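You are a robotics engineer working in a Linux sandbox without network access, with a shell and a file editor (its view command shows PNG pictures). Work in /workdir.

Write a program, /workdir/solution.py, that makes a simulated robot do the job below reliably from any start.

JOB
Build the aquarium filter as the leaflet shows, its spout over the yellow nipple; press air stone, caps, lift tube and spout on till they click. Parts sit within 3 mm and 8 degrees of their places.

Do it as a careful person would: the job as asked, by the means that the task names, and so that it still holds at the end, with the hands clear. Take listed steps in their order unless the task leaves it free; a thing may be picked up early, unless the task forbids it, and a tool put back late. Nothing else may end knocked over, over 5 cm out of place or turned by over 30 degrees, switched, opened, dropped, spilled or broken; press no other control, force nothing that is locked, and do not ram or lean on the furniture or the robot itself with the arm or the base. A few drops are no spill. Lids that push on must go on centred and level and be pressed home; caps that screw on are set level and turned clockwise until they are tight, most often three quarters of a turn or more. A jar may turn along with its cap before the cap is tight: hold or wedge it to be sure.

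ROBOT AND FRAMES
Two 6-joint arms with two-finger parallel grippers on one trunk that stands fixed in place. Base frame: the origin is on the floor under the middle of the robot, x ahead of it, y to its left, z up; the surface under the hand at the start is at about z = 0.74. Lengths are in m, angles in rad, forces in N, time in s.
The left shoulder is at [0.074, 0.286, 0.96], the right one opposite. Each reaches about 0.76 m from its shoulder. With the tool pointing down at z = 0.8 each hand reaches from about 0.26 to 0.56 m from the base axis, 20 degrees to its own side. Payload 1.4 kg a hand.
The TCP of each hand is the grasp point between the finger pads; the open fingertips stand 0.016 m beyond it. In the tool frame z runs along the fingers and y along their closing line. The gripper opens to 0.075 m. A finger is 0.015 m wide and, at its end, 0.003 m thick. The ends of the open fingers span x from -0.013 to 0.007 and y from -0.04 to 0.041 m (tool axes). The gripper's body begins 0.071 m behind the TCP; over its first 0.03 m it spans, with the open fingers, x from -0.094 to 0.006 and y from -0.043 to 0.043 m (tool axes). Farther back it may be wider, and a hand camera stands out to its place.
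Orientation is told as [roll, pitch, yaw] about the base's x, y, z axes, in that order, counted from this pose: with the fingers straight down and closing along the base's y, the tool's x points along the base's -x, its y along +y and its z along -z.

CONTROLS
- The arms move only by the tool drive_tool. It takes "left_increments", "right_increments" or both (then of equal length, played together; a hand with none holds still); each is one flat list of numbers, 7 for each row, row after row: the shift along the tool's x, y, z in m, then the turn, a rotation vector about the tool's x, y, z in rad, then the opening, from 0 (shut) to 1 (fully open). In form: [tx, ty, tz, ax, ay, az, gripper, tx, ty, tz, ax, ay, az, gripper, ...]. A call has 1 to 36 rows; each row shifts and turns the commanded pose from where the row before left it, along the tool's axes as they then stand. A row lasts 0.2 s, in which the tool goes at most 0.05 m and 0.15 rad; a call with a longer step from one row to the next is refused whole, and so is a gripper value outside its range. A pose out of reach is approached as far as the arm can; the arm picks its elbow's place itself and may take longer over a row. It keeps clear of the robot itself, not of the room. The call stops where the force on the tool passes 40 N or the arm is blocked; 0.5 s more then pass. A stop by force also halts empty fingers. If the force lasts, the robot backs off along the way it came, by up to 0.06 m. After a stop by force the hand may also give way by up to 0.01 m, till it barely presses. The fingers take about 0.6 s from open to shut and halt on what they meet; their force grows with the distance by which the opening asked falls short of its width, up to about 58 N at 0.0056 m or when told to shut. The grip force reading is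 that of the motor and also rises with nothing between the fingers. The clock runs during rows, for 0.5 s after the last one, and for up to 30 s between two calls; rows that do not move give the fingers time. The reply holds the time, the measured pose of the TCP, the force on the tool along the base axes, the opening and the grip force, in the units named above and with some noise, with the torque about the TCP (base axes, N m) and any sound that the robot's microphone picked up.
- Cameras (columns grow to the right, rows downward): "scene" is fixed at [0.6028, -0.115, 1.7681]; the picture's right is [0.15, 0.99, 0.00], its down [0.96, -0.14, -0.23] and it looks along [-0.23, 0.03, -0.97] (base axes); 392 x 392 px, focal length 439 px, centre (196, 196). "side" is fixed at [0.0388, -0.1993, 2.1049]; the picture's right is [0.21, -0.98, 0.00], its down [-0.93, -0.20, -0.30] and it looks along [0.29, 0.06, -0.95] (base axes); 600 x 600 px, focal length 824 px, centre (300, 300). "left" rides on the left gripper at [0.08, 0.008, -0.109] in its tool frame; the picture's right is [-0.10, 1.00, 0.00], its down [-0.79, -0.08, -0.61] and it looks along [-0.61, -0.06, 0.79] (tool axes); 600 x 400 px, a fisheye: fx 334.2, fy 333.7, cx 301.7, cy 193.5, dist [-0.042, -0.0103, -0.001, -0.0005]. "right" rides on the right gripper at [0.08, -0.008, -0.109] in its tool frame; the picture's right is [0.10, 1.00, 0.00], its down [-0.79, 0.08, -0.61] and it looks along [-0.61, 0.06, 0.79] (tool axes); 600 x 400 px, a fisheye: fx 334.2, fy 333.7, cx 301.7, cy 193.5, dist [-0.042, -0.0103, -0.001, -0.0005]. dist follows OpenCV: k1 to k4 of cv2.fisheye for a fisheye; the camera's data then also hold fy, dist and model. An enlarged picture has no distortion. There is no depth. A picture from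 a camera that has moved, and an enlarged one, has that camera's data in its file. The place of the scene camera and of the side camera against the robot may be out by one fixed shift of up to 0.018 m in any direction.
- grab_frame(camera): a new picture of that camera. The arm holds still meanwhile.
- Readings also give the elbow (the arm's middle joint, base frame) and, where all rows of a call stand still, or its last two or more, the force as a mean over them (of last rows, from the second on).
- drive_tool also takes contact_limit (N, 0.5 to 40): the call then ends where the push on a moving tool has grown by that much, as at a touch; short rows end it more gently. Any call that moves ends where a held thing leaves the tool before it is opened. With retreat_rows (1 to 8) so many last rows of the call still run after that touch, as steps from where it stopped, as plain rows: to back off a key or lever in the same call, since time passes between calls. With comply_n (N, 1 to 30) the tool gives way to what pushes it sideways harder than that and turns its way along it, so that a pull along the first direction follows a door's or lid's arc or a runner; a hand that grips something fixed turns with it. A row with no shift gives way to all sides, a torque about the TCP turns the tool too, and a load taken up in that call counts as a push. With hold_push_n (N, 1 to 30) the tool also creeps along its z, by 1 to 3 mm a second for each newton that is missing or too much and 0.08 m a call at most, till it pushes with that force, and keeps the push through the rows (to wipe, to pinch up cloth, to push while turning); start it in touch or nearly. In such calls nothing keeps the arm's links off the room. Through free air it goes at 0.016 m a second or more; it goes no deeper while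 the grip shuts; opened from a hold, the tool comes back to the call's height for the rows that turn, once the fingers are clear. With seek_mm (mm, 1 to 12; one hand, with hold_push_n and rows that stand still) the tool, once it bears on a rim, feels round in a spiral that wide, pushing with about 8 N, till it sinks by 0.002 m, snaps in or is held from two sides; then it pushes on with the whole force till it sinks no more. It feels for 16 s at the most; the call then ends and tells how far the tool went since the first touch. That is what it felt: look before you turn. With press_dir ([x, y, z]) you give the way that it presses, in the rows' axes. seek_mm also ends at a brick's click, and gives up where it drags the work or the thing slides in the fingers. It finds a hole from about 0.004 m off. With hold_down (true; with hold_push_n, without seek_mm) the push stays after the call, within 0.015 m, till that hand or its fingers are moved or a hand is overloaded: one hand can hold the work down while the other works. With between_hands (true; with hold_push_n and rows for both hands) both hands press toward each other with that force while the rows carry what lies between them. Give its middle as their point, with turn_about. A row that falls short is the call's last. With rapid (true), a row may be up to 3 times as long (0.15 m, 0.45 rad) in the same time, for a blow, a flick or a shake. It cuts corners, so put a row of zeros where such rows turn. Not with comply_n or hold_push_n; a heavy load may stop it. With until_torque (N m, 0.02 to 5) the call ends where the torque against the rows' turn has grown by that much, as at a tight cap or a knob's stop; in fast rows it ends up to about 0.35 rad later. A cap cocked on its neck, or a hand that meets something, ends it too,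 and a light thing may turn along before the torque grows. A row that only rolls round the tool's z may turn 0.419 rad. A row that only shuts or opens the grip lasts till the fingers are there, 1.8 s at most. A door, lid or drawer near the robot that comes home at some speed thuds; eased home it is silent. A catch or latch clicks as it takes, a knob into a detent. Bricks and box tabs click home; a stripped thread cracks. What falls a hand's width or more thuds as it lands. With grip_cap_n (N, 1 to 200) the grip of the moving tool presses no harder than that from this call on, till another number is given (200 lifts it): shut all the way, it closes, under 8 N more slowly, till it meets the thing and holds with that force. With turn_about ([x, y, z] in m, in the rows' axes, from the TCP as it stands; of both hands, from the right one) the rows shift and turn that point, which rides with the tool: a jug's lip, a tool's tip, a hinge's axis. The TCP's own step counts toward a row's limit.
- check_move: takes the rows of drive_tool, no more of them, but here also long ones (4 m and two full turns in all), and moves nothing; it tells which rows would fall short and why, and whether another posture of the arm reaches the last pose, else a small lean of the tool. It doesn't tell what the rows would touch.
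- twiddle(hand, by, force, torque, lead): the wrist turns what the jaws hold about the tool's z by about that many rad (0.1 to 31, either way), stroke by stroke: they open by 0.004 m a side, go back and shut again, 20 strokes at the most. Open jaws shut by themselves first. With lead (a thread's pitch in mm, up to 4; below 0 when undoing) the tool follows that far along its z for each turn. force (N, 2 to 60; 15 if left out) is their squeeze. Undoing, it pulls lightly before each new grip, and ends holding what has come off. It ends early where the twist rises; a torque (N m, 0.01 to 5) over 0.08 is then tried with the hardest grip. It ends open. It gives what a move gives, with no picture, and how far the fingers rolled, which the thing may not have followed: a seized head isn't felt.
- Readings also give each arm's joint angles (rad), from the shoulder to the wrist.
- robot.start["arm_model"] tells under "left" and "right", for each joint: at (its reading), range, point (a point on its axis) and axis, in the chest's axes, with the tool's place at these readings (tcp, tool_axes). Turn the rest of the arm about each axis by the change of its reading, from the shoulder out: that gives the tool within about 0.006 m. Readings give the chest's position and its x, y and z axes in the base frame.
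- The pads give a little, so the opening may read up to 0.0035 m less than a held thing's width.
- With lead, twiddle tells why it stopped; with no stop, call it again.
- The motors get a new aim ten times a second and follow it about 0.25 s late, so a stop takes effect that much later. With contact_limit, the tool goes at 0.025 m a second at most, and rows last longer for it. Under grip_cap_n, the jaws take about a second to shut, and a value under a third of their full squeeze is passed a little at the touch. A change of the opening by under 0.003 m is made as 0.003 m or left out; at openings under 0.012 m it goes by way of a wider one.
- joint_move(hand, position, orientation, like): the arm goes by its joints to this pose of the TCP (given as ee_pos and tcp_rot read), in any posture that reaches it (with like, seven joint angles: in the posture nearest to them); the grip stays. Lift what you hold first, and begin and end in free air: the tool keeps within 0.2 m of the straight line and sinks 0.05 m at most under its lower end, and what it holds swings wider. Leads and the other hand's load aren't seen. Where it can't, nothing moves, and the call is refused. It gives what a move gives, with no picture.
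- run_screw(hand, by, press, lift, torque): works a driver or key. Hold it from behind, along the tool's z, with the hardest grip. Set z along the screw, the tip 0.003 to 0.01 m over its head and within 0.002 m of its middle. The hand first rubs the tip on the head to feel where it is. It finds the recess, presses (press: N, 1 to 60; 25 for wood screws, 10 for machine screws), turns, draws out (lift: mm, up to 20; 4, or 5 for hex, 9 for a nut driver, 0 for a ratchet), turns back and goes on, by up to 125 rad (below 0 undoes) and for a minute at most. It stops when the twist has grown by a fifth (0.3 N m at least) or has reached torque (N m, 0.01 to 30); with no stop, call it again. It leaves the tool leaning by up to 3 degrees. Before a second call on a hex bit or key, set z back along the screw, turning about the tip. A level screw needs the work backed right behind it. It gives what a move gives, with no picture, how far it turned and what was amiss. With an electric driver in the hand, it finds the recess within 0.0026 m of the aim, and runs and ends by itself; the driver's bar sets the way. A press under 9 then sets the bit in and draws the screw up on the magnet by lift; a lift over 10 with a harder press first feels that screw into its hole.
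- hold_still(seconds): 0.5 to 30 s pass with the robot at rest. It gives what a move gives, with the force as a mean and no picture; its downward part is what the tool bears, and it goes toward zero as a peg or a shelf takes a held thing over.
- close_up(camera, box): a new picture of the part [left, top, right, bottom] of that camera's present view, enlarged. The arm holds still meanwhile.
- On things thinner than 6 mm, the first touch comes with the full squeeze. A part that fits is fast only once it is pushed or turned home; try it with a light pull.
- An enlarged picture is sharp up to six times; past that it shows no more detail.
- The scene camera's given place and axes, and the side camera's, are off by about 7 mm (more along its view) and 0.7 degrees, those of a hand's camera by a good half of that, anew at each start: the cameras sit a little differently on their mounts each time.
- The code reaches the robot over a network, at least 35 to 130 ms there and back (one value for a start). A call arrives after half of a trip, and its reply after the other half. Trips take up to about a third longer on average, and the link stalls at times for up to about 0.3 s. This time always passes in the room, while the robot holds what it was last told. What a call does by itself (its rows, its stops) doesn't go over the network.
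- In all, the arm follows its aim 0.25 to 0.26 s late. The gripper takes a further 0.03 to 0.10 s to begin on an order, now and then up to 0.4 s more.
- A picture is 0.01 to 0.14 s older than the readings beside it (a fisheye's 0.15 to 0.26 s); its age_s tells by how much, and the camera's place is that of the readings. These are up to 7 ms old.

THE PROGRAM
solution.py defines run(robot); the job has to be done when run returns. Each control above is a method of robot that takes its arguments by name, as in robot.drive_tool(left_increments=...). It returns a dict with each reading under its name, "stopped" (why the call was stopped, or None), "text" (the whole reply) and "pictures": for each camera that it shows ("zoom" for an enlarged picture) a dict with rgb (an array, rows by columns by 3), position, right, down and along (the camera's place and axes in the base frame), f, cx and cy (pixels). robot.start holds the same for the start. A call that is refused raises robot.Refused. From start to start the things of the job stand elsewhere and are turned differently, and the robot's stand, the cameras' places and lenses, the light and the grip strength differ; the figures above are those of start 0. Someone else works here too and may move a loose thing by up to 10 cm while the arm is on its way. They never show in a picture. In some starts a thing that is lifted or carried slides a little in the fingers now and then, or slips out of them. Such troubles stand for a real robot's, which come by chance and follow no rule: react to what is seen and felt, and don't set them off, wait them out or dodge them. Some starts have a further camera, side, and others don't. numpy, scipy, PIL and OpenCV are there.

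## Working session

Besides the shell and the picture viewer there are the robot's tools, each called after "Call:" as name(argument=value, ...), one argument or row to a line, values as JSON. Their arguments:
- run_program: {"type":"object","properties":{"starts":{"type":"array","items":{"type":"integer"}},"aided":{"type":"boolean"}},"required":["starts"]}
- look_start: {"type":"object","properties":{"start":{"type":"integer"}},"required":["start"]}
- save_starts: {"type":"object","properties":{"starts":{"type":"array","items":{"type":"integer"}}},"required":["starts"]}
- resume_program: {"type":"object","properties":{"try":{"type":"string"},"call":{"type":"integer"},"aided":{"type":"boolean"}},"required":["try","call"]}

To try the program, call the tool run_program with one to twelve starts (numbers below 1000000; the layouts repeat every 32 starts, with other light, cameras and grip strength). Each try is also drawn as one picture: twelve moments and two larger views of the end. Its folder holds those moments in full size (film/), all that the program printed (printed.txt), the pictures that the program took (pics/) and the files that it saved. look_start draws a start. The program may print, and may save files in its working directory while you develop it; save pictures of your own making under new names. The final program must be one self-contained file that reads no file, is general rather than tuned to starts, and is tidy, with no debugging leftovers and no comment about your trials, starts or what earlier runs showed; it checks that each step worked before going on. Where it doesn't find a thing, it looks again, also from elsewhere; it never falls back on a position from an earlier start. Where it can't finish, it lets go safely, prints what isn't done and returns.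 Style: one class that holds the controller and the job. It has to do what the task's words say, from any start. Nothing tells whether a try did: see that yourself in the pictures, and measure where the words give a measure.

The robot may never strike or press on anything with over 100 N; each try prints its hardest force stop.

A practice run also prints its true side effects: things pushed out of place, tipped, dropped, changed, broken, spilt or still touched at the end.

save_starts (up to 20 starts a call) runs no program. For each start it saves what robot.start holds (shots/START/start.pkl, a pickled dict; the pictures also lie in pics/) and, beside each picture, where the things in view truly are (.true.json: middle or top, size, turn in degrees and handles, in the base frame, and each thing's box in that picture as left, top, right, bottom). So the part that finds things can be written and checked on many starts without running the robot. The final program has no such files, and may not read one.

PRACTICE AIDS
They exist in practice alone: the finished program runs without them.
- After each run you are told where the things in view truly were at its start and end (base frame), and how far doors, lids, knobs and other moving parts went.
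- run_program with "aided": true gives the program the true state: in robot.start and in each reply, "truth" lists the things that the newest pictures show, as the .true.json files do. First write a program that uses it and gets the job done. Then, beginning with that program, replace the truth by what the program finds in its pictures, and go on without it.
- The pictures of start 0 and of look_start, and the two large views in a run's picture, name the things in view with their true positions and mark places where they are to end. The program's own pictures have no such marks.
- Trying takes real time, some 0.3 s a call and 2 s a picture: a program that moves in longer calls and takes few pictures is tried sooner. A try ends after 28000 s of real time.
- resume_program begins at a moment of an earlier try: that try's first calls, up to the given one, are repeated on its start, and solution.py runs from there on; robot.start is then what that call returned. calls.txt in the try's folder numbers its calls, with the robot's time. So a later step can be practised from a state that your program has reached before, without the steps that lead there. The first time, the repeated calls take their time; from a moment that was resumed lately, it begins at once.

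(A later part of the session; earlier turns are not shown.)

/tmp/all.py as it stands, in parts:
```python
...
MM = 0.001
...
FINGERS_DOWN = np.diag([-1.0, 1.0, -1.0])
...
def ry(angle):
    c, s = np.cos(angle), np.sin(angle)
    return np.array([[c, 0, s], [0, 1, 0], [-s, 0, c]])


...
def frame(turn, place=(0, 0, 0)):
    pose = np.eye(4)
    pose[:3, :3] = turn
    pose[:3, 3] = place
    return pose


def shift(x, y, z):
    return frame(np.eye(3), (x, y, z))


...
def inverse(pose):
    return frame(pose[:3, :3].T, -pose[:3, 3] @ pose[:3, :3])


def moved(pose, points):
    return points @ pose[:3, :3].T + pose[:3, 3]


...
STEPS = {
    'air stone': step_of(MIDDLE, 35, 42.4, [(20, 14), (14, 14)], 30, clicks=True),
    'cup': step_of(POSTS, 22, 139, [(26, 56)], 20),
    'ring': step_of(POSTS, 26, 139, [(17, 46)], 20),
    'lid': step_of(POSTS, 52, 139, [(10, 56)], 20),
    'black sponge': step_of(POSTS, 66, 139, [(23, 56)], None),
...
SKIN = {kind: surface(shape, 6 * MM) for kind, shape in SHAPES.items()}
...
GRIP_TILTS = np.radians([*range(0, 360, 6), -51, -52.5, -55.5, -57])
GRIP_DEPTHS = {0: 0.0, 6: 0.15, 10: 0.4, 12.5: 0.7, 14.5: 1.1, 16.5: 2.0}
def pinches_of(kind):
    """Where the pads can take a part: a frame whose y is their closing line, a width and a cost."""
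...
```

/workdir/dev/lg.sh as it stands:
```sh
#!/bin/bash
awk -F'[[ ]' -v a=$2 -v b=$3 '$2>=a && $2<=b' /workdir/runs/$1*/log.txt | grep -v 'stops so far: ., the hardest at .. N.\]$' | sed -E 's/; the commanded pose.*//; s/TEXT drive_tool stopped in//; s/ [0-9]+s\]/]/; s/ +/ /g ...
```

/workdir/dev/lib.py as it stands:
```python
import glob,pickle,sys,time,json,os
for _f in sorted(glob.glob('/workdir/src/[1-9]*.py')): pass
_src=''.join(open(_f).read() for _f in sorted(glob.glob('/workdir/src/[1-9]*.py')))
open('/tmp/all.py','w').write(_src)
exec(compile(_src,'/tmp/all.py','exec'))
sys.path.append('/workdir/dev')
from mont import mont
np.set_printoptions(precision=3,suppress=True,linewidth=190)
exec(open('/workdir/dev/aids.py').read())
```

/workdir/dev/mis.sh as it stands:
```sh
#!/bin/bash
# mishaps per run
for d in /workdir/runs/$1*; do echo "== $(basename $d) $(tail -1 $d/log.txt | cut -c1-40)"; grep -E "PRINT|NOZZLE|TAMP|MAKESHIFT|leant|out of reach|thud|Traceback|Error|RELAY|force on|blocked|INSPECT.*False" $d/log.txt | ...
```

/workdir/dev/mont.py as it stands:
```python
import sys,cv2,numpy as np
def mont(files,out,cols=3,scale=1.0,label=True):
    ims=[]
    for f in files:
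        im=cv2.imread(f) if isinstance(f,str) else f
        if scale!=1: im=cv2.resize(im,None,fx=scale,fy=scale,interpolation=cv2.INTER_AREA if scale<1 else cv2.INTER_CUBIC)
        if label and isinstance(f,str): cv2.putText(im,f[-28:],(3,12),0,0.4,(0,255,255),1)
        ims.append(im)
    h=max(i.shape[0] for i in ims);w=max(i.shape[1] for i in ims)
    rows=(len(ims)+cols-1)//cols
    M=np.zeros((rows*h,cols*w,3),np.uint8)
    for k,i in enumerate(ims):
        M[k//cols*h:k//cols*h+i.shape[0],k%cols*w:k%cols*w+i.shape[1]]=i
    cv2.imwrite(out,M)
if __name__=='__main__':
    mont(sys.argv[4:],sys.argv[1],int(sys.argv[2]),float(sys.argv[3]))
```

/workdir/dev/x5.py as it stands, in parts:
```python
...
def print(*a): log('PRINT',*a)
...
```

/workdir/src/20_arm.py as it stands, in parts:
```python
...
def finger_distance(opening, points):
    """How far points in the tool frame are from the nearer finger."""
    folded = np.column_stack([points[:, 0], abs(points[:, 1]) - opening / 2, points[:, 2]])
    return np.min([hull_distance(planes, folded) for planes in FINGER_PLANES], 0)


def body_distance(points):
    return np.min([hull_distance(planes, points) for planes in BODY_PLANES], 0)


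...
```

Call:
run_program(
  starts=[110,142,120,107,109,92,93,94,95,96,97,98],
)

```text
start 110: the program ran to its end; ended at 1382 s after 1020 calls; force stops 0; side effects: none; picture: runs/027_start110/film.png
truly, at the start (base frame, m): green media cup middle [0.434, 0.084, 0.758], turned 28.0 degrees; ceramic filter ring middle [0.693, 0.188, 0.752], turned 165.0 degrees; green cup lid middle [0.447, 0.219, 0.747], turned -40.0 degrees; coarse black sponge middle [0.427, -0.142, 0.757], turned 32.0 degrees; fine blue sponge middle [0.625, 0.083, 0.752], turned -137.0 degrees; green media cup middle [0.439, -0.428, 0.758], turned 86.0 degrees; ceramic filter ring middle [0.629, -0.213, 0.752], turned -18.0 degrees; green cup lid middle [0.449, -0.276, 0.747], turned -74.0 degrees; coarse black sponge middle [0.618, -0.106, 0.757], turned 1.0 degrees; fine blue sponge middle [0.57, -0.302, 0.752], turned 39.0 degrees; black end cap middle [0.427, -0.068, 0.748], turned -22.0 degrees; black end cap middle [0.777, -0.413, 0.748], turned 45.0 degrees; blue air stone middle [0.376, -0.256, 0.747], turned -10.0 degrees; clear lift tube middle [0.537, 0.113, 0.755], turned 86.0 degrees; green outlet spout middle [0.535, -0.396, 0.755], turned 171.0 degrees; lavender soap middle [0.4, 0.405, 0.75], turned -86.0 degrees
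truly, at the end (base frame, m): green media cup middle [0.53, -0.05, 0.78], turned -10.0 degrees; green cup lid middle [0.53, -0.05, 0.799], turned -66.0 degrees; coarse black sponge middle [0.53, -0.17, 0.823], turned 20.0 degrees; fine blue sponge middle [0.53, -0.049, 0.853], turned -161.0 degrees; green media cup middle [0.531, -0.17, 0.78], turned 123.0 degrees; green cup lid middle [0.53, -0.169, 0.799], turned -60.0 degrees; coarse black sponge middle [0.53, -0.05, 0.823], turned 27.0 degrees; fine blue sponge middle [0.53, -0.17, 0.853], turned 54.0 degrees; black end cap middle [0.53, -0.05, 0.876], turned -7.0 degrees; black end cap middle [0.766, -0.418, 0.748], turned 67.0 degrees; blue air stone middle [0.53, -0.11, 0.789], turned 150.0 degrees; clear lift tube middle [0.537, 0.113, 0.755], turned 86.0 degrees; green outlet spout middle [0.535, -0.396, 0.755], turned 171.0 degrees; lavender soap middle [0.4, 0.405, 0.75], turned -86.0 degrees; red mailer right inner wall middle [0.461, 0.526, 0.741], turned to 0.0 degrees (shut 90.0, open 0.0); marigold seed box middle [0.5, 0.405, 0.749], turned -86.0 degrees
truly, parts that move: red mailer right inner wall turns from 90 (shut) to 0 (open) degrees: 0 at the start, 0 to 0 on the way, 0 at the end; red mailer right front ear turns from 90 (shut) to 0 (open) degrees: -0 at the start, -0 to -0 on the way, -0 at the end

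start 142: the program ran to its end; ended at 1137 s after 724 calls; force stops 0; side effects: none; picture: runs/027_start142/film.png
truly, at the start (base frame, m): green media cup middle [0.434, 0.084, 0.758], turned 28.0 degrees; ceramic filter ring middle [0.693, 0.188, 0.752], turned 165.0 degrees; green cup lid middle [0.447, 0.219, 0.747], turned -40.0 degrees; coarse black sponge middle [0.427, -0.142, 0.757], turned 32.0 degrees; fine blue sponge middle [0.625, 0.083, 0.752], turned -137.0 degrees; green media cup middle [0.439, -0.429, 0.758], turned 86.0 degrees; ceramic filter ring middle [0.629, -0.213, 0.752], turned -18.0 degrees; green cup lid middle [0.449, -0.276, 0.747], turned -74.0 degrees; coarse black sponge middle [0.618, -0.106, 0.757], turned 1.0 degrees; fine blue sponge middle [0.57, -0.302, 0.752], turned 39.0 degrees; black end cap middle [0.427, -0.068, 0.748], turned -22.0 degrees; black end cap middle [0.777, -0.414, 0.748], turned 45.0 degrees; blue air stone middle [0.376, -0.256, 0.747], turned -10.0 degrees; clear lift tube middle [0.537, 0.113, 0.755], turned 86.0 degrees; green outlet spout middle [0.535, -0.396, 0.755], turned 171.0 degrees; lavender soap middle [0.4, 0.405, 0.75], turned -86.0 degrees
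truly, at the end (base frame, m): green media cup middle [0.531, -0.05, 0.78], turned -18.0 degrees; green cup lid middle [0.53, -0.05, 0.799], turned -60.0 degrees; coarse black sponge middle [0.53, -0.17, 0.823], turned 4.0 degrees; fine blue sponge middle [0.53, -0.05, 0.853], turned -158.0 degrees; green media cup middle [0.53, -0.17, 0.78], turned 119.0 degrees; green cup lid middle [0.53, -0.169, 0.799], turned -55.0 degrees; coarse black sponge middle [0.53, -0.05, 0.823], turned 28.0 degrees; fine blue sponge middle [0.53, -0.17, 0.853], turned 52.0 degrees; black end cap middle [0.53, -0.05, 0.876], turned -22.0 degrees; black end cap middle [0.53, -0.17, 0.876], turned 98.0 degrees; blue air stone middle [0.53, -0.11, 0.789], turned 144.0 degrees; clear lift tube middle [0.53, -0.11, 0.835], turned 120.0 degrees; green outlet spout middle [0.52, -0.11, 0.915], turned -90.0 degrees; lavender soap middle [0.4, 0.405, 0.75], turned -86.0 degrees; red mailer right front ear middle [0.374, 0.605, 0.741], turned to -0.0 degrees (shut 90.0, open 0.0); red mailer right inner wall middle [0.461, 0.526, 0.741], turned to 0.0 degrees (shut 90.0, open 0.0)
truly, parts that move: red mailer right front ear turns from 90 (shut) to 0 (open) degrees: -0 at the start, -0 to -0 on the way, -0 at the end; red mailer right inner wall turns from 90 (shut) to 0 (open) degrees: 0 at the start, 0 to 0 on the way, 0 at the end

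start 120: the program ran to its end; ended at 939 s after 593 calls; force stops 0; side effects: none; picture: runs/027_start120/film.png
truly, at the start (base frame, m): green media cup middle [0.375, 0.121, 0.758], turned 25.0 degrees; ceramic filter ring middle [0.466, 0.206, 0.752], turned -166.0 degrees; green cup lid middle [0.38, 0.424, 0.747], turned 48.0 degrees; coarse black sponge middle [0.569, 0.215, 0.757], turned -122.0 degrees; fine blue sponge middle [0.481, 0.322, 0.752], turned 75.0 degrees; green media cup middle [0.669, -0.283, 0.758], turned -53.0 degrees; ceramic filter ring middle [0.313, -0.201, 0.752], turned 137.0 degrees; green cup lid middle [0.575, -0.179, 0.747], turned 63.0 degrees; coarse black sponge middle [0.409, -0.223, 0.757], turned 89.0 degrees; fine blue sponge middle [0.538, -0.287, 0.752], turned 161.0 degrees; black end cap middle [0.489, -0.129, 0.748], turned 45.0 degrees; black end cap middle [0.336, -0.021, 0.748], turned -60.0 degrees; blue air stone middle [0.402, -0.05, 0.747], turned -30.0 degrees; clear lift tube middle [0.315, 0.222, 0.755], turned 43.0 degrees; green outlet spout middle [0.586, 0.089, 0.755], turned -88.0 degrees; weighted filter base middle [0.48, 0.04, 0.81], turned -90.0 degrees
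truly, at the end (base frame, m): green media cup middle [0.48, 0.1, 0.78], turned 10.0 degrees; ceramic filter ring middle [0.48, 0.1, 0.778], turned 175.0 degrees; green cup lid middle [0.481, 0.1, 0.799], turned -10.0 degrees; coarse black sponge middle [0.48, 0.1, 0.823], turned -138.0 degrees; fine blue sponge middle [0.479, 0.1, 0.853], turned 55.0 degrees; green media cup middle [0.48, -0.02, 0.78], turned -47.0 degrees; ceramic filter ring middle [0.48, -0.02, 0.778], turned 167.0 degrees; green cup lid middle [0.481, -0.02, 0.799], turned 83.0 degrees; coarse black sponge middle [0.481, -0.02, 0.823], turned 87.0 degrees; fine blue sponge middle [0.48, -0.02, 0.853], turned -177.0 degrees; black end cap middle [0.48, -0.02, 0.876], turned 49.0 degrees; black end cap middle [0.48, 0.1, 0.876], turned -60.0 degrees; blue air stone middle [0.48, 0.04, 0.789], turned -159.0 degrees; clear lift tube middle [0.48, 0.04, 0.835], turned 119.0 degrees; green outlet spout middle [0.47, 0.04, 0.915], turned -90.0 degrees; lavender soap middle [0.35, 0.555, 0.75], turned -86.0 degrees

start 107: the program ran to its end; ended at 977 s after 585 calls; force stops 0; side effects: none; picture: runs/027_start107/film.png
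truly, at the start (base frame, m): green media cup middle [0.439, 0.152, 0.758], turned -143.0 degrees; ceramic filter ring middle [0.502, 0.311, 0.752], turned -68.0 degrees; green cup lid middle [0.35, 0.042, 0.747], turned -93.0 degrees; coarse black sponge middle [0.562, 0.231, 0.757], turned -108.0 degrees; fine blue sponge middle [0.335, 0.128, 0.752], turned -77.0 degrees; green media cup middle [0.345, -0.275, 0.758], turned 165.0 degrees; ceramic filter ring middle [0.652, -0.266, 0.752], turned 162.0 degrees; green cup lid middle [0.382, -0.15, 0.747], turned 96.0 degrees; coarse black sponge middle [0.433, -0.238, 0.757], turned -1.0 degrees; fine blue sponge middle [0.582, 0.077, 0.752], turned 108.0 degrees; black end cap middle [0.297, 0.26, 0.748], turned 133.0 degrees; black end cap middle [0.55, -0.229, 0.748], turned -103.0 degrees; blue air stone middle [0.381, 0.23, 0.747], turned 86.0 degrees; clear lift tube middle [0.354, -0.046, 0.755], turned 32.0 degrees; green outlet spout middle [0.553, -0.162, 0.755], turned -16.0 degrees; weighted filter base middle [0.48, -0.01, 0.81], turned -90.0 degrees
truly, at the end (base frame, m): green media cup middle [0.479, 0.05, 0.78], turned -149.0 degrees; ceramic filter ring middle [0.48, 0.05, 0.778], turned -86.0 degrees; green cup lid middle [0.48, 0.05, 0.799], turned -79.0 degrees; coarse black sponge middle [0.48, 0.05, 0.823], turned -147.0 degrees; fine blue sponge middle [0.48, 0.05, 0.853], turned -65.0 degrees; green media cup middle [0.48, -0.07, 0.78], turned 175.0 degrees; ceramic filter ring middle [0.479, -0.07, 0.778], turned -167.0 degrees; green cup lid middle [0.479, -0.07, 0.799], turned 90.0 degrees; coarse black sponge middle [0.48, -0.07, 0.823], turned 22.0 degrees; fine blue sponge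 middle [0.48, -0.07, 0.853], turned 125.0 degrees; black end cap middle [0.48, 0.05, 0.876], turned 163.0 degrees; black end cap middle [0.48, -0.07, 0.876], turned -87.0 degrees; blue air stone middle [0.48, -0.01, 0.789], turned 151.0 degrees; clear lift tube middle [0.48, -0.01, 0.835], turned -180.0 degrees; green outlet spout middle [0.47, -0.01, 0.915], turned -89.0 degrees; lavender soap middle [0.35, 0.505, 0.75], turned -86.0 degrees

start 109: the program ran to its end; ended at 1066 s after 625 calls; force stops 0; side effects: none; picture: runs/027_start109/film.png
truly, at the start (base frame, m): green media cup middle [0.351, 0.257, 0.758], turned -32.0 degrees; ceramic filter ring middle [0.567, 0.145, 0.752], turned -79.0 degrees; green cup lid middle [0.531, 0.323, 0.747], turned -33.0 degrees; coarse black sponge middle [0.745, 0.291, 0.757], turned -176.0 degrees; fine blue sponge middle [0.333, -0.072, 0.752], turned 102.0 degrees; green media cup middle [0.439, -0.194, 0.758], turned 168.0 degrees; ceramic filter ring middle [0.457, 0.128, 0.752], turned 170.0 degrees; green cup lid middle [0.318, -0.219, 0.747], turned -55.0 degrees; coarse black sponge middle [0.479, -0.336, 0.757], turned -121.0 degrees; fine blue sponge middle [0.657, -0.28, 0.752], turned 111.0 degrees; black end cap middle [0.565, -0.007, 0.748], turned 117.0 degrees; black end cap middle [0.275, -0.139, 0.748], turned -155.0 degrees; blue air stone middle [0.362, 0.03, 0.747], turned 87.0 degrees; clear lift tube middle [0.328, 0.09, 0.755], turned -7.0 degrees; green outlet spout middle [0.548, -0.152, 0.755], turned 39.0 degrees; weighted filter base middle [0.48, -0.01, 0.81], turned -90.0 degrees
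truly, at the end (base frame, m): green media cup middle [0.48, 0.05, 0.78], turned -17.0 degrees; ceramic filter ring middle [0.48, 0.05, 0.778], turned -95.0 degrees; green cup lid middle [0.48, 0.05, 0.799], turned -54.0 degrees; coarse black sponge middle [0.48, 0.05, 0.823], turned 161.0 degrees; fine blue sponge middle [0.48, 0.05, 0.853], turned 138.0 degrees; green media cup middle [0.48, -0.07, 0.78], turned -177.0 degrees; ceramic filter ring middle [0.48, -0.07, 0.778], turned -176.0 degrees; green cup lid middle [0.48, -0.07, 0.799], turned -70.0 degrees; coarse black sponge middle [0.48, -0.07, 0.823], turned -105.0 degrees; fine blue sponge middle [0.48, -0.07, 0.853], turned 101.0 degrees; black end cap middle [0.48, 0.05, 0.876], turned 82.0 degrees; black end cap middle [0.48, -0.07, 0.876], turned 160.0 degrees; blue air stone middle [0.48, -0.01, 0.789], turned 158.0 degrees; clear lift tube middle [0.48, -0.01, 0.835], turned -178.0 degrees; green outlet spout middle [0.47, -0.01, 0.915], turned -90.0 degrees; lavender soap middle [0.35, 0.505, 0.75], turned -86.0 degrees

start 92: the program ran to its end; ended at 989 s after 584 calls; force stops 0; side effects: none; picture: runs/027_start92/film.png
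truly, at the start (base frame, m): green media cup middle [0.339, -0.019, 0.758], turned -149.0 degrees; ceramic filter ring middle [0.562, 0.037, 0.752], turned -86.0 degrees; green cup lid middle [0.312, 0.126, 0.747], turned -3.0 degrees; coarse black sponge middle [0.639, 0.22, 0.757], turned -158.0 degrees; fine blue sponge middle [0.496, 0.138, 0.752], turned 16.0 degrees; green media cup middle [0.598, -0.414, 0.758], turned -26.0 degrees; ceramic filter ring middle [0.428, 0.033, 0.752], turned 0.0 degrees; green cup lid middle [0.509, -0.262, 0.747], turned 167.0 degrees; coarse black sponge middle [0.594, -0.267, 0.757], turned -3.0 degrees; fine blue sponge middle [0.31, -0.149, 0.752], turned 27.0 degrees; black end cap middle [0.493, 0.268, 0.748], turned -70.0 degrees; black end cap middle [0.485, -0.333, 0.748], turned 35.0 degrees; blue air stone middle [0.386, -0.274, 0.747], turned 179.0 degrees; clear lift tube middle [0.401, 0.18, 0.755], turned -88.0 degrees; green outlet spout middle [0.585, -0.146, 0.755], turned -37.0 degrees; weighted filter base middle [0.48, -0.11, 0.81], turned -90.0 degrees
truly, at the end (base frame, m): green media cup middle [0.48, -0.05, 0.78], turned -146.0 degrees; green cup lid middle [0.481, -0.05, 0.799], turned -34.0 degrees; coarse black sponge middle [0.479, -0.05, 0.823], turned 175.0 degrees; fine blue sponge middle [0.48, -0.05, 0.853], turned -3.0 degrees; green media cup middle [0.48, -0.17, 0.78], turned -7.0 degrees; green cup lid middle [0.48, -0.169, 0.799], turned 168.0 degrees; coarse black sponge middle [0.48, -0.17, 0.823], turned -6.0 degrees; fine blue sponge middle [0.48, -0.169, 0.853], turned 4.0 degrees; black end cap middle [0.48, -0.05, 0.876], turned -101.0 degrees; black end cap middle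 [0.48, -0.17, 0.876], turned 37.0 degrees; blue air stone middle [0.48, -0.11, 0.789], turned -178.0 degrees; clear lift tube middle [0.48, -0.11, 0.835], turned -90.0 degrees; green outlet spout middle [0.47, -0.11, 0.915], turned -90.0 degrees; lavender soap middle [0.35, 0.405, 0.75], turned -86.0 degrees; red mailer right front ear middle [0.324, 0.605, 0.741], turned to -0.0 degrees (shut 90.0, open 0.0); red mailer right inner wall middle [0.411, 0.526, 0.741], turned to 0.0 degrees (shut 90.0, open 0.0)
truly, parts that move: red mailer right front ear turns from 90 (shut) to 0 (open) degrees: -0 at the start, -0 to -0 on the way, -0 at the end; red mailer right inner wall turns from 90 (shut) to 0 (open) degrees: 0 at the start, 0 to 0 on the way, 0 at the end

start 93: the program ran to its end; ended at 1224 s after 719 calls; force stops 0; side effects: none; picture: runs/027_start93/film.png
truly, at the start (base frame, m): green media cup middle [0.354, -0.004, 0.758], turned 64.0 degrees; ceramic filter ring middle [0.626, 0.141, 0.752], turned -146.0 degrees; green cup lid middle [0.385, 0.13, 0.747], turned -167.0 degrees; coarse black sponge middle [0.529, 0.217, 0.757], turned -163.0 degrees; fine blue sponge middle [0.525, -0.019, 0.752], turned 139.0 degrees; green media cup middle [0.556, -0.431, 0.758], turned 133.0 degrees; ceramic filter ring middle [0.535, -0.133, 0.752], turned -162.0 degrees; green cup lid middle [0.279, -0.398, 0.747], turned -32.0 degrees; coarse black sponge middle [0.46, -0.404, 0.757], turned -34.0 degrees; fine blue sponge middle [0.303, -0.191, 0.752], turned -43.0 degrees; black end cap middle [0.247, 0.093, 0.748], turned -53.0 degrees; black end cap middle [0.55, -0.264, 0.748], turned 47.0 degrees; blue air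 stone middle [0.459, 0.061, 0.747], turned -175.0 degrees; clear lift tube middle [0.493, -0.233, 0.755], turned 89.0 degrees; green outlet spout middle [0.288, -0.085, 0.755], turned 103.0 degrees; weighted filter base middle [0.43, -0.16, 0.81], turned -90.0 degrees
truly, at the end (base frame, m): green media cup middle [0.43, -0.1, 0.78], turned 35.0 degrees; green cup lid middle [0.43, -0.099, 0.799], turned 164.0 degrees; coarse black sponge middle [0.43, -0.1, 0.823], turned 166.0 degrees; fine blue sponge middle [0.43, -0.1, 0.853], turned 162.0 degrees; green media cup middle [0.431, -0.22, 0.78], turned 138.0 degrees; green cup lid middle [0.43, -0.22, 0.799], turned 38.0 degrees; coarse black sponge middle [0.43, -0.22, 0.823], turned -3.0 degrees; fine blue sponge middle [0.43, -0.22, 0.853], turned -73.0 degrees; black end cap middle [0.43, -0.1, 0.876], turned -114.0 degrees; black end cap middle [0.43, -0.22, 0.876], turned 20.0 degrees; blue air stone middle [0.43, -0.16, 0.789], turned 165.0 degrees; clear lift tube middle [0.43, -0.16, 0.835], turned 106.0 degrees; green outlet spout middle [0.42, -0.16, 0.915], turned -89.0 degrees; lavender soap middle [0.3, 0.355, 0.75], turned -86.0 degrees; red mailer right inner wall middle [0.361, 0.476, 0.741], turned to 0.0 degrees (shut 90.0, open 0.0); marigold seed box middle [0.4, 0.355, 0.749], turned -86.0 degrees
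truly, parts that move: red mailer right front ear turns from 90 (shut) to 0 (open) degrees: -0 at the start, -0 to -0 on the way, -0 at the end; red mailer right inner wall turns from 90 (shut) to 0 (open) degrees: 0 at the start, 0 to 0 on the way, 0 at the end

start 94: the program ran to its end; ended at 1018 s after 645 calls; force stops 0; side effects: none; picture: runs/027_start94/film.png
truly, at the start (base frame, m): green media cup middle [0.351, -0.067, 0.758], turned 173.0 degrees; ceramic filter ring middle [0.549, 0.348, 0.752], turned -132.0 degrees; green cup lid middle [0.444, 0.201, 0.747], turned 102.0 degrees; coarse black sponge middle [0.553, 0.244, 0.757], turned -30.0 degrees; fine blue sponge middle [0.382, 0.284, 0.752], turned 74.0 degrees; green media cup middle [0.569, -0.239, 0.758], turned 113.0 degrees; ceramic filter ring middle [0.469, -0.159, 0.752], turned -105.0 degrees; green cup lid middle [0.352, -0.155, 0.747], turned 59.0 degrees; coarse black sponge middle [0.313, -0.276, 0.757], turned 177.0 degrees; fine blue sponge middle [0.586, -0.025, 0.752], turned 111.0 degrees; black end cap middle [0.4, 0.015, 0.748], turned 94.0 degrees; black end cap middle [0.404, -0.231, 0.748], turned 146.0 degrees; blue air stone middle [0.489, -0.25, 0.747], turned 120.0 degrees; clear lift tube middle [0.351, 0.066, 0.755], turned 91.0 degrees; green outlet spout middle [0.691, -0.225, 0.755], turned 35.0 degrees; lavender soap middle [0.35, 0.555, 0.75], turned -86.0 degrees
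truly, at the end (base frame, m): green media cup middle [0.48, 0.101, 0.78], turned -166.0 degrees; ceramic filter ring middle [0.479, 0.1, 0.778], turned -165.0 degrees; green cup lid middle [0.48, 0.101, 0.799], turned 81.0 degrees; coarse black sponge middle [0.48, 0.1, 0.823], turned -46.0 degrees; fine blue sponge middle [0.48, 0.1, 0.853], turned 35.0 degrees; green media cup middle [0.481, -0.02, 0.78], turned 133.0 degrees; ceramic filter ring middle [0.481, -0.02, 0.778], turned -87.0 degrees; green cup lid middle [0.48, -0.02, 0.799], turned 59.0 degrees; coarse black sponge middle [0.48, -0.019, 0.823], turned -139.0 degrees; fine blue sponge middle [0.479, -0.02, 0.853], turned 64.0 degrees; black end cap middle [0.48, 0.1, 0.876], turned 65.0 degrees; black end cap middle [0.48, -0.02, 0.876], turned 178.0 degrees; blue air stone middle [0.48, 0.04, 0.789], turned 170.0 degrees; clear lift tube middle [0.48, 0.04, 0.835], turned -152.0 degrees; green outlet spout middle [0.47, 0.04, 0.915], turned -90.0 degrees; lavender soap middle [0.35, 0.555, 0.75], turned -86.0 degrees

start 95: the program ran to its end; ended at 1030 s after 644 calls; force stops 0; side effects: none; picture: runs/027_start95/film.png
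truly, at the start (base frame, m): green media cup middle [0.379, 0.14, 0.758], turned -90.0 degrees; ceramic filter ring middle [0.3, 0.082, 0.752], turned -123.0 degrees; green cup lid middle [0.525, 0.324, 0.747], turned -35.0 degrees; coarse black sponge middle [0.659, 0.26, 0.757], turned 17.0 degrees; fine blue sponge middle [0.293, 0.184, 0.752], turned 33.0 degrees; green media cup middle [0.463, -0.203, 0.758], turned -65.0 degrees; ceramic filter ring middle [0.345, -0.264, 0.752], turned 115.0 degrees; green cup lid middle [0.563, -0.228, 0.747], turned -148.0 degrees; coarse black sponge middle [0.539, -0.318, 0.757], turned 179.0 degrees; fine blue sponge middle [0.379, -0.179, 0.752], turned -97.0 degrees; black end cap middle [0.381, -0.012, 0.748], turned -177.0 degrees; black end cap middle [0.29, -0.042, 0.748], turned 92.0 degrees; blue air stone middle [0.385, 0.073, 0.747], turned -62.0 degrees; clear lift tube middle [0.499, 0.154, 0.755], turned -31.0 degrees; green outlet spout middle [0.375, 0.271, 0.755], turned -144.0 degrees; weighted filter base middle [0.48, -0.01, 0.81], turned -90.0 degrees
truly, at the end (base frame, m): green media cup middle [0.48, 0.05, 0.78], turned -92.0 degrees; ceramic filter ring middle [0.481, 0.049, 0.778], turned -92.0 degrees; green cup lid middle [0.481, 0.05, 0.799], turned -64.0 degrees; coarse black sponge middle [0.481, 0.049, 0.823], turned 7.0 degrees; fine blue sponge middle [0.481, 0.049, 0.853], turned 4.0 degrees; green media cup middle [0.481, -0.07, 0.78], turned -65.0 degrees; ceramic filter ring middle [0.481, -0.071, 0.778], turned 140.0 degrees; green cup lid middle [0.481, -0.071, 0.799], turned -147.0 degrees; coarse black sponge middle [0.481, -0.07, 0.823], turned -139.0 degrees; fine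 blue sponge middle [0.481, -0.071, 0.853], turned -71.0 degrees; black end cap middle [0.481, 0.049, 0.876], turned -176.0 degrees; black end cap middle [0.481, -0.071, 0.876], turned 61.0 degrees; blue air stone middle [0.481, -0.011, 0.789], turned -151.0 degrees; clear lift tube middle [0.481, -0.011, 0.835], turned -121.0 degrees; green outlet spout middle [0.471, -0.011, 0.915], turned -89.0 degrees; lavender soap middle [0.35, 0.505, 0.75], turned -86.0 degrees

start 96: the program ran to its end; ended at 927 s after 605 calls; force stops 0; side effects: none; picture: runs/027_start96/film.png
truly, at the start (base frame, m): green media cup middle [0.549, 0.071, 0.758], turned -92.0 degrees; ceramic filter ring middle [0.341, 0.164, 0.752], turned 55.0 degrees; green cup lid middle [0.599, 0.232, 0.747], turned -97.0 degrees; coarse black sponge middle [0.383, -0.101, 0.757], turned -92.0 degrees; fine blue sponge middle [0.465, 0.075, 0.752], turned -55.0 degrees; green media cup middle [0.36, -0.416, 0.758], turned -64.0 degrees; ceramic filter ring middle [0.593, -0.179, 0.752], turned -88.0 degrees; green cup lid middle [0.27, 0.076, 0.747], turned -74.0 degrees; coarse black sponge middle [0.315, -0.214, 0.757], turned 158.0 degrees; fine blue sponge middle [0.333, -0.306, 0.752], turned -83.0 degrees; black end cap middle [0.36, 0.028, 0.748], turned -26.0 degrees; black end cap middle [0.584, -0.24, 0.748], turned -56.0 degrees; blue air stone middle [0.405, -0.324, 0.747], turned 0.0 degrees; clear lift tube middle [0.49, -0.309, 0.755], turned -75.0 degrees; green outlet spout middle [0.575, -0.345, 0.755], turned 158.0 degrees; weighted filter base middle [0.48, -0.11, 0.81], turned -90.0 degrees
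truly, at the end (base frame, m): green media cup middle [0.48, -0.05, 0.78], turned -107.0 degrees; ceramic filter ring middle [0.48, -0.05, 0.778], turned 25.0 degrees; green cup lid middle [0.479, -0.05, 0.799], turned -111.0 degrees; coarse black sponge middle [0.48, -0.05, 0.823], turned -90.0 degrees; fine blue sponge middle [0.481, -0.049, 0.853], turned -62.0 degrees; green media cup middle [0.48, -0.17, 0.78], turned -38.0 degrees; ceramic filter ring middle [0.479, -0.17, 0.778], turned -99.0 degrees; green cup lid middle [0.48, -0.17, 0.799], turned -120.0 degrees; coarse black sponge middle [0.48, -0.169, 0.823], turned 150.0 degrees; fine blue sponge middle [0.48, -0.17, 0.853], turned -62.0 degrees; black end cap middle [0.48, -0.05, 0.876], turned -73.0 degrees; black end cap middle [0.48, -0.17, 0.876], turned -68.0 degrees; clear lift tube middle [0.48, -0.11, 0.835], turned -179.0 degrees; green outlet spout middle [0.47, -0.11, 0.915], turned -89.0 degrees; lavender soap middle [0.35, 0.405, 0.75], turned -86.0 degrees; red mailer right front ear middle [0.324, 0.605, 0.741], turned to -0.0 degrees (shut 90.0, open 0.0)
truly, parts that move: red mailer right front ear turns from 90 (shut) to 0 (open) degrees: -0 at the start, -0 to -0 on the way, -0 at the end

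start 97: the program ran to its end; ended at 967 s after 582 calls; force stops 0; side effects: none; picture: runs/027_start97/film.png
truly, at the start (base frame, m): green media cup middle [0.584, 0.224, 0.758], turned -94.0 degrees; ceramic filter ring middle [0.696, 0.174, 0.752], turned 48.0 degrees; green cup lid middle [0.349, 0.078, 0.747], turned 125.0 degrees; coarse black sponge middle [0.581, 0.005, 0.757], turned 153.0 degrees; fine blue sponge middle [0.476, 0.161, 0.752], turned 42.0 degrees; green media cup middle [0.57, -0.433, 0.758], turned 65.0 degrees; ceramic filter ring middle [0.376, -0.213, 0.752], turned 8.0 degrees; green cup lid middle [0.378, -0.337, 0.747], turned 148.0 degrees; coarse black sponge middle [0.35, -0.433, 0.757], turned 124.0 degrees; fine blue sponge middle [0.493, -0.325, 0.752], turned -60.0 degrees; black end cap middle [0.402, -0.001, 0.748], turned -178.0 degrees; black end cap middle [0.299, -0.353, 0.748], turned 62.0 degrees; blue air stone middle [0.326, 0.168, 0.747], turned 6.0 degrees; clear lift tube middle [0.32, -0.089, 0.755], turned 109.0 degrees; green outlet spout middle [0.46, -0.434, 0.755], turned -3.0 degrees; weighted filter base middle [0.48, -0.11, 0.81], turned -90.0 degrees
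truly, at the end (base frame, m): green media cup middle [0.48, -0.05, 0.78], turned -136.0 degrees; ceramic filter ring middle [0.479, -0.05, 0.778], turned 27.0 degrees; green cup lid middle [0.48, -0.05, 0.799], turned 111.0 degrees; coarse black sponge middle [0.479, -0.05, 0.823], turned 164.0 degrees; fine blue sponge middle [0.48, -0.05, 0.853], turned 25.0 degrees; green media cup middle [0.48, -0.17, 0.78], turned 53.0 degrees; green cup lid middle [0.48, -0.169, 0.799], turned 163.0 degrees; coarse black sponge middle [0.48, -0.169, 0.823], turned 141.0 degrees; fine blue sponge middle [0.481, -0.17, 0.853], turned -37.0 degrees; black end cap middle [0.48, -0.05, 0.876], turned 167.0 degrees; black end cap middle [0.48, -0.17, 0.876], turned 107.0 degrees; clear lift tube middle [0.48, -0.11, 0.835], turned -136.0 degrees; green outlet spout middle [0.47, -0.11, 0.915], turned -90.0 degrees; lavender soap middle [0.35, 0.405, 0.75], turned -86.0 degrees; red mailer right front ear middle [0.324, 0.605, 0.741], turned to -0.0 degrees (shut 90.0, open 0.0); red mailer right inner wall middle [0.411, 0.526, 0.741], turned to 0.0 degrees (shut 90.0, open 0.0)
truly, parts that move: red mailer right front ear turns from 90 (shut) to 0 (open) degrees: -0 at the start, -0 to -0 on the way, -0 at the end; red mailer right inner wall turns from 90 (shut) to 0 (open) degrees: 0 at the start, 0 to 0 on the way, 0 at the end

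start 98: the program ran to its end; ended at 997 s after 588 calls; force stops 0; side effects: none; picture: runs/027_start98/film.png
truly, at the start (base frame, m): green media cup middle [0.581, 0.113, 0.758], turned 14.0 degrees; ceramic filter ring middle [0.457, 0.351, 0.752], turned 27.0 degrees; green cup lid middle [0.327, 0.392, 0.747], turned 48.0 degrees; coarse black sponge middle [0.393, 0.063, 0.757], turned -3.0 degrees; fine blue sponge middle [0.466, 0.429, 0.752], turned -100.0 degrees; green media cup middle [0.514, -0.046, 0.758], turned -2.0 degrees; ceramic filter ring middle [0.332, -0.235, 0.752], turned -48.0 degrees; green cup lid middle [0.279, 0.189, 0.747], turned -152.0 degrees; coarse black sponge middle [0.483, -0.226, 0.757], turned 105.0 degrees; fine blue sponge middle [0.502, -0.122, 0.752], turned -164.0 degrees; black end cap middle [0.38, -0.005, 0.748], turned 108.0 degrees; black end cap middle [0.299, -0.146, 0.748], turned 29.0 degrees; blue air stone middle [0.395, 0.338, 0.747], turned 140.0 degrees; clear lift tube middle [0.272, 0.108, 0.754], turned -139.0 degrees; green outlet spout middle [0.601, -0.172, 0.755], turned 13.0 degrees; weighted filter base middle [0.48, 0.09, 0.81], turned -90.0 degrees
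truly, at the end (base frame, m): green media cup middle [0.481, 0.15, 0.78], turned 40.0 degrees; ceramic filter ring middle [0.481, 0.15, 0.778], turned -47.0 degrees; green cup lid middle [0.479, 0.15, 0.799], turned 18.0 degrees; coarse black sponge middle [0.48, 0.15, 0.823], turned 5.0 degrees; fine blue sponge middle [0.48, 0.149, 0.853], turned -139.0 degrees; green media cup middle [0.48, 0.03, 0.78], turned -15.0 degrees; green cup lid middle [0.48, 0.03, 0.799], turned -120.0 degrees; coarse black sponge middle [0.479, 0.03, 0.823], turned 132.0 degrees; fine blue sponge middle [0.48, 0.03, 0.853], turned -139.0 degrees; black end cap middle [0.48, 0.15, 0.876], turned 123.0 degrees; black end cap middle [0.48, 0.03, 0.876], turned 44.0 degrees; blue air stone middle [0.48, 0.09, 0.789], turned 178.0 degrees; clear lift tube middle [0.48, 0.09, 0.835], turned 179.0 degrees; green outlet spout middle [0.47, 0.09, 0.915], turned -90.0 degrees; marigold seed box middle [0.45, 0.605, 0.749], turned -86.0 degrees
```

```bash
cd /workdir; dev/mis.sh 027
```

```text
== 027_start107 [585 p179 1753s] END
[526] unseated lift tube [585] The filter is built. 
== 027_start109 [625 p208 1989s] END
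[220] the lid is not where it was. [551] unseated lift tube [569] relay spout [625] The filter is built. 
== 027_start110 [1020 p543 2020s] END
[450] MAKESHIFT cap [ 771.2 -429.     0.2] 0.8 right [-22.6 145.2  94.5 -44.9  -2.9 160.4] [461] the cap is not where it was. [497] MAKESHIFT cap [ 770.  -424.2    0. ] 0.8 right [-21.9 144.   97.2 -46.4  -2.2 160.7] [506] the cap is not where it was. [572] MAKESHIFT cap [ 768.1 -427.3    0.1] 0.9 right [ -19.2  141.5  102.1  -45.8  -37.  - [583] the cap is not where it was. [619] MAKESHIFT cap [ 766.3 -430.5    0. ] 2.2 right [-17.1 137.9  99.4 -31.5  20.2 171.8] [628] the cap is not where it was. [664] MAKESHIFT cap [ 765.2 -430.3    0. ] 2.6 right [ -25.9  144.4   93.4  -33.8  -61.4 - [673] the cap is not where it was. [739] MAKESHIFT cap [ 764.1 -431.8    0. ] 2.7 right [-29.  149.2  85.2 -37.5 -27.7 150.4] [749] the cap is not where it was. [785] MAKESHIFT cap [ 762.9 -432.1    0. ] 3.1 right [ -16.2  136.4   92.4  -12.2  -22.5 - [796] the cap is not where it was. [832] MAKESHIFT cap [ 762.7 -432.     0. ] 4.1 right [-17.2 139.3 107.8 -51.4  20.9 169.7] [841] MAKESHIFT cap [ 759.4 -428.4    0.1] 3.9 right [-14.5 134.6  95.9 -12.8  29.6 180.9] [850] the cap is not where it was. [916] MAKESHIFT cap [ 760.4 -432.2    0. ] 4.2 right [-31.9 153.7  74.6 -29.8 -39.6 145.1] [927] the cap is not where it was. [963] MAKESHIFT cap [ 760.2 -432.1    0. ] 4.4 right [ -17.1  138.4  109.6  -51.7  -25.9 - [972] the cap is not where it was. [1008] MAKESHIFT cap [ 760.  -431.8    0. ] 5.0 right [ -29.1  146.6   87.1  -24.7  -73.2  [1017] the cap is not where it was. [1020] Not done: cap, lift tube, spout 
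== 027_start120 [593 p190 1883s] END
[62] relay spout [536] unseated lift tube [593] The filter is built. 
== 027_start142 [724 p250 2086s] END
[63] the lid is not where it was. [482] MAKESHIFT cap [ 795.1 -406.     0.2] 0.8 right [-22.3 145.4  94.2 -44.3  -1.6 160.9] [492] the cap is not where it was. [524] MAKESHIFT cap [ 778.4 -430.8    0.1] 0.7 right [-27.4 140.7 104.6 -50.1  -6.4 159. ] [577] unseated cap [645] unseated lift tube +[724] The filter is built. 
== 027_start92 [584 p183 1785s] END
[94] unseated air stone [584] The filter is built. 
== 027_start93 [719 p261 2093s] END
[58] relay air stone [488] relay lift tube [498] the lift tube was missed. [527] relay lift tube [535] the lift tube was missed. [594] relay lift tube [648] unseated lift tube [665] relay spout [719] The filter is built. 
== 027_start94 [645 p191 1912s] END
[93] unseated air stone [567] relay spout [627] unseated spout [645] The filter is built. 
== 027_start95 [644 p197 1901s] END
[502] relay lift tube [562] unseated lift tube [580] relay spout [644] The filter is built. 
== 027_start96 [605 p213 1793s] END
[62] the cup is not where it was. [541] unseated lift tube [588] unseated spout [605] The filter is built. 
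== 027_start97 [582 p183 1786s] END
[90] unseated air stone [514] unseated lift tube [582] The filter is built. 
== 027_start98 [588 p184 1856s] END
[81] unseated air stone [500] unseated lift tube [515] relay spout [571] unseated spout [588] The filter is built. 
```

```bash
cd /workdir; dev/lg.sh 027_start110 449 463 220; echo; dev/lg.sh 027_start142 481 494 220;echo;  dev/lg.sh 027_start142 523 540 220; cat dev/r.py
```

```text
[450 p155] look right [0.1 0.1 0.3] +cap:0.48/100%/0
[450 p155] INSPECT cap 1 [ 0.1 60.1 127.2] True
[450 p155] CHECKPOINT cap-1
[450 p155] PLAN cap -1 [ 771.2 -429. 0.2] NONE
[450 p155] MAKESHIFT cap [ 771.2 -429. 0.2] 0.8 right [-22.6 145.2 94.5 -44.9 -2.9 160.4]
[453 p156] look right [-0.5 -0.8 -1. ] 
[455 p156] settle tol 3.0 miss 1.8 in 2
[456 p157] look right [0.6 0.9 0.6] cap:0.58/100%/5
[457 p157] settle tol 2.0 miss 0.6 in 1
[459 p157] lean 0 F [-0.8 0. 0.6] clicks 0
[461 p158] look right [-0.2 -0.1 -0.1] cap:0.07/100%/3490
[461 p158] PRINT Trying again: the cap is not where it was.

[482 p177] look right [-0.3 -0. -0.1] +lid:0.53/30%/75
[482 p177] INSPECT cap 1 [ 0.3 60. 127.5] True
[482 p177] CHECKPOINT cap-1
[482 p177] PLAN cap -1 [ 795.1 -406. 0.2] NONE
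[482 p177] MAKESHIFT cap [ 795.1 -406. 0.2] 0.8 right [-22.3 145.4 94.2 -44.3 -1.6 160.9]
[485 p178] look right [ 0.1 -0.2 0.3] 
[486 p178] settle tol 3.0 miss 1.4 in 1
[487 p179] look right [ 0.1 -0.5 -0.2] cap:0.57/100%/15
[488 p179] settle tol 2.0 miss 1.4 in 1
[490 p179] lean 0 F [ 3.6 -1.6 -1.3] clicks 0
[492 p180] look right [-0. 0.5 -0. ] cap:0.07/100%/3546
[492 p180] PRINT Trying again: the cap is not where it was.

[524 p207] STOCK done; missing [] base[ 546. -102. 0.] spout[ 558. -411. 16.] lift tube[547. 48. 17.] cap[ 778. -431. 0.]
[524 p207] PLAN cap -1 [ 778.4 -430.8 0.1] NONE
[524 p207] MAKESHIFT cap [ 778.4 -430.8 0.1] 0.7 right [-27.4 140.7 104.6 -50.1 -6.4 159. ]
[526 p208] look right [-0.1 -0. -0.3] 
[527 p208] settle tol 3.0 miss 1.2 in 1
[528 p209] look right [ 0. -0.3 -0.4] cap:0.54/100%/9
[530 p209] settle tol 2.0 miss 0.7 in 2
[532 p209] lean 0 F [ 0.8 -0.3 -0.6] clicks 0
[534 p210] look right [0.1 0.2 0.4] cap:0.12/100%/2587
[534 p210] PLAN cap -1 [ 752.4 -449.5 0.3] cost 4.6 right seat tilts [54. 54.2] fall 0.0 w 26.4/1.1 1.7s
[536 p211] look right [ 0.2 1.5 -0.5] 
[537 p211] settle tol 3.0 miss 2.2 in 1
[538 p212] look right [-0.5 -0. 0.4] cap:0.68/100%/5
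[540 p212] settle tol 2.0 miss 0.7 in 2
exec(open('/workdir/dev/lib.py').read())
def replies(run):
    f=open(glob.glob('/workdir/runs/%s*'%run)[-1]+'/replies.pkl','rb');out=[]
    try:
        while 1: out.append(pickle.load(f))
    except Exception: return out
if __name__=='__main__':
    h=sys.argv[2];R=replies(sys.argv[1])
    for rng in sys.argv[3:]:
        a,b=map(int,rng.split('-'))
        for n,name,k,r in R:
            if a<=n<=b and 'time' in r:
                rows=np.reshape(k.get(h+'_increments',[]),(-1,7))
                print(n,name[:5],len(rows),'t%.0f'%r['time'],read_joints(r,h),np.array(r[h+'_ee_pos']),'F',r[h+'_contact_force'],'w %.1f/%.1f'%(r[h+'_gripper_width']*1e3,rows[-1,6]*75 if len(rows) else 0),'g',r[h+'_finger_force'],(r['stopped'] or '')[:60])
```

```bash
cd /workdir; dev/lg.sh 027_start93 488 498 200; dev/lg.sh 027_start93 527 535 200; dev/lg.sh 027_start93 594 625 200; python3 dev/r.py 027_start93 right 494-498 533-535
```

```text
[488 p161] look right [-0. 0.1 -0.1] +blac:0.49/39%/4 +lid:0.52/37%/182
[488 p161] INSPECT cap -1 [ 0.3 -59.9 127.3] True
[488 p161] CHECKPOINT lift0
[488 p161] PLAN lift tube 0 [ 502.9 -319.3 17.5] cost 6.2 right RELAY [312.7 110.8 756.9] tilts [1.8 1.8] fall 0.0 w 25.0/1.0 25.4s
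[491 p162] look right [-0.1 -0.4 0.4] +cap:0.39/43%/19
[492 p162] settle tol 3.0 miss 0.9 in 1
[493 p163] look right [ 0. -0.1 -0.3] lift:0.63/71%/7
[494 p163] settle tol 2.0 miss 1.2 in 1
[497 p163] settle tol 1.0 miss 0.9 in 3
[498 p163] PRINT Trying again: the lift tube was missed.
[527 p187] STOCK done; missing [] base[ 442. -172. 1.] spout[ 281. -111. 16.] lift tube[ 501. -319. 17.]
[527 p187] PLAN lift tube 0 [ 500.8 -319.1 17. ] cost 6.3 right RELAY [313.2 110.9 756.9] tilts [1.7 1.8] fall 0.0 w 25.0/1.0 11.4s
[529 p188] look right [-0.3 0.3 0.1] +cap:0.47/52%/3
[530 p188] settle tol 3.0 miss 1.9 in 1
[531 p189] look right [-0.1 -0.1 -0.6] lift:0.62/70%/13
[532 p189] settle tol 2.0 miss 0.7 in 1
[534 p189] settle tol 1.0 miss 0.7 in 2
[535 p189] PRINT Trying again: the lift tube was missed.
[594 p227] STOCK done; missing [] base[ 442. -172. 1.] spout[ 281. -111. 16.] lift tube[ 499. -319. 17.]
[594 p227] PLAN lift tube 0 [ 498.7 -318.9 16.9] cost 6.9 right RELAY [322. 16.7 756.9] tilts [46.2 46.2] fall 0.0 w 25.0/1.3 9.5s
[596 p228] look right [-0.1 -0.4 -0. ] base:0.62/31%/61
[597 p228] settle tol 3.0 miss 1.7 in 1
[598 p229] look right [0.5 0.4 0.1] lift:0.69/100%/2
[599 p229] settle tol 2.0 miss 1.0 in 1
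[603 p229] settle tol 1.0 miss 1.2 in 4
[604 p229] grasp lift tube right w 24.0
[606 p230] look right [-0.4 -0.4 -0.1] *lift:0.67/96%/0
[608 p231] look right [ 0. -0. 0.] *lift:0.70/88%/12
[609 p231] settle tol 3.0 miss 1.0 in 1
[613 p232] look right [-0. -0.1 -0.1] 
[613 p232] PLAN lift tube 0 [323.6 16.7 17.1] cost 2.2 left seat tilts [31.4 59.8] fall 0.0 w 25.0/0.1 0.6s
[616 p233] look left [-0.1 -0.1 -0.1] lift:0.48/68%/7
[617 p233] settle tol 3.0 miss 1.6 in 1
[618 p234] look left [-0.6 -0.2 0.2] lift:0.66/56%/9
[619 p234] settle tol 2.0 miss 1.5 in 1
[620 p234] settle tol 1.0 miss 1.0 in 1
[621 p234] grasp lift tube left w 24.1
[623 p235] look left [ 0.4 0.2 -0.1] *lift:0.66/39%/1
[625 p236] look left [0.4 0.2 0.1] *lift:0.45/42%/7
494 drive 4 t828 [-0.025  0.833  1.517  0.791  0.055  1.578] [ 0.493 -0.276  0.766] F [-2.6, -0.4, 2.6] w 44.4/43.0 g 0.1 
495 drive 3 t829 [-0.025  0.843  1.524  0.773  0.062  1.576] [ 0.493 -0.277  0.76 ] F [4.3, -0.1, -0.2] w 44.4/43.0 g 0.0 
496 drive 3 t830 [-0.026  0.842  1.526  0.776  0.054  1.574] [ 0.491 -0.277  0.76 ] F [1.9, 0.8, -2.2] w 44.4/43.0 g 0.1 
497 drive 3 t832 [-0.024  0.841  1.522  0.775  0.063  1.578] [ 0.493 -0.277  0.761] F [-0.5, 0.4, -1.5] w 44.4/43.0 g 0.0 
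498 drive 4 t834 [-0.024  0.841  1.52   0.775  0.061  1.583] [ 0.494 -0.277  0.761] F [-1.2, -0.5, -0.3] w 29.8/0.0 g 36.3 
533 drive 3 t872 [-0.028  0.831  1.542  0.767  0.052  1.58 ] [ 0.49  -0.277  0.761] F [1.2, 0.6, 2.0] w 42.7/43.0 g 0.1 
534 drive 3 t873 [-0.027  0.831  1.541  0.763  0.056  1.583] [ 0.491 -0.277  0.761] F [-1.9, -0.2, 0.3] w 42.7/43.0 g 0.1 
535 drive 4 t875 [-0.027  0.831  1.536  0.766  0.056  1.583] [ 0.493 -0.277  0.762] F [-1.3, 0.5, 1.9] w 29.1/0.0 g 34.7 
```

```bash
cd /workdir; cat dev/lib.py | head -20; cat > /tmp/g.py <<'E'
exec(open('/workdir/dev/lib.py').read())
for kind in STEPS:
    out=[]
    for pinch,width,cost in pinches_of(kind):
        a=b=c=0
        for tilt, depth in itertools.product(GRIP_TILTS, GRIP_DEPTHS):
            pose = pinch @ frame(ry(tilt) @ FINGERS_DOWN) @ shift(0, 0, -depth * MM)
            own = moved(inverse(pose), SKIN[kind])
            if body_distance(own).min() > 5 * MM:
                a+=finger_distance(width, own).min() > -MM
                b+=finger_distance(width+6*MM, own).min() > 2*MM
                c+=finger_distance(width+10*MM, own).min() > 4*MM
        out.append((round(width*1e3),int(a),int(b),int(c)))
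    print(kind,out)
E
python3 /tmp/g.py; grep -h "grasp" runs/02[67]*/log.txt | sed -E 's/.*grasp ([a-z ]+) (left|right) w /\1 /' | awk '{w=$NF; $NF=""; k=$0; c[k" "int(w+.5)]++} END{for(i in c) print i, c[i]}' | sort | tr '\n' ';'
```

```text
import glob,pickle,sys,time,json,os
for _f in sorted(glob.glob('/workdir/src/[1-9]*.py')): pass
_src=''.join(open(_f).read() for _f in sorted(glob.glob('/workdir/src/[1-9]*.py')))
open('/tmp/all.py','w').write(_src)
exec(compile(_src,'/tmp/all.py','exec'))
sys.path.append('/workdir/dev')
from mont import mont
np.set_printoptions(precision=3,suppress=True,linewidth=190)
exec(open('/workdir/dev/aids.py').read())
air stone [(14, 384, 384, 384), (14, 384, 384, 384), (28, 384, 384, 384), (28, 384, 384, 384)]
cup [(56, 384, 384, 384)]
ring [(46, 384, 384, 384)]
lid [(56, 384, 384, 384)]
black sponge [(56, 384, 384, 384)]
blue sponge [(56, 384, 384, 384)]
cap [(26, 384, 384, 384)]
lift tube [(25, 291, 291, 291), (25, 305, 304, 304), (25, 243, 239, 234), (25, 163, 145, 122)]
spout [(32, 384, 384, 384), (32, 253, 197, 160), (32, 253, 197, 160), (32, 384, 384, 384), (52, 384, 384, 384), (21, 216, 163, 103), (32, 212, 133, 57), (52, 384, 384, 384), (21, 216, 163, 103), (32, 212, 133, 57), (42, 384, 384, 384), (42, 384, 384, 384)]
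air stone  13 36;air stone  14 1;air stone  28 1;black sponge  50 5;black sponge  51 10;black sponge  52 33;blue sponge  50 3;blue sponge  51 12;blue sponge  52 33;cap  25 6;cap  26 44;cup  54 1;cup  55 47;lid  54 2;lid  55 46;lift tube  24 18;lift tube  25 32;ring  44 12;ring  45 37;spout  20 4;spout  32 14;spout  41 10;spout  51 1;spout  52 16;
```

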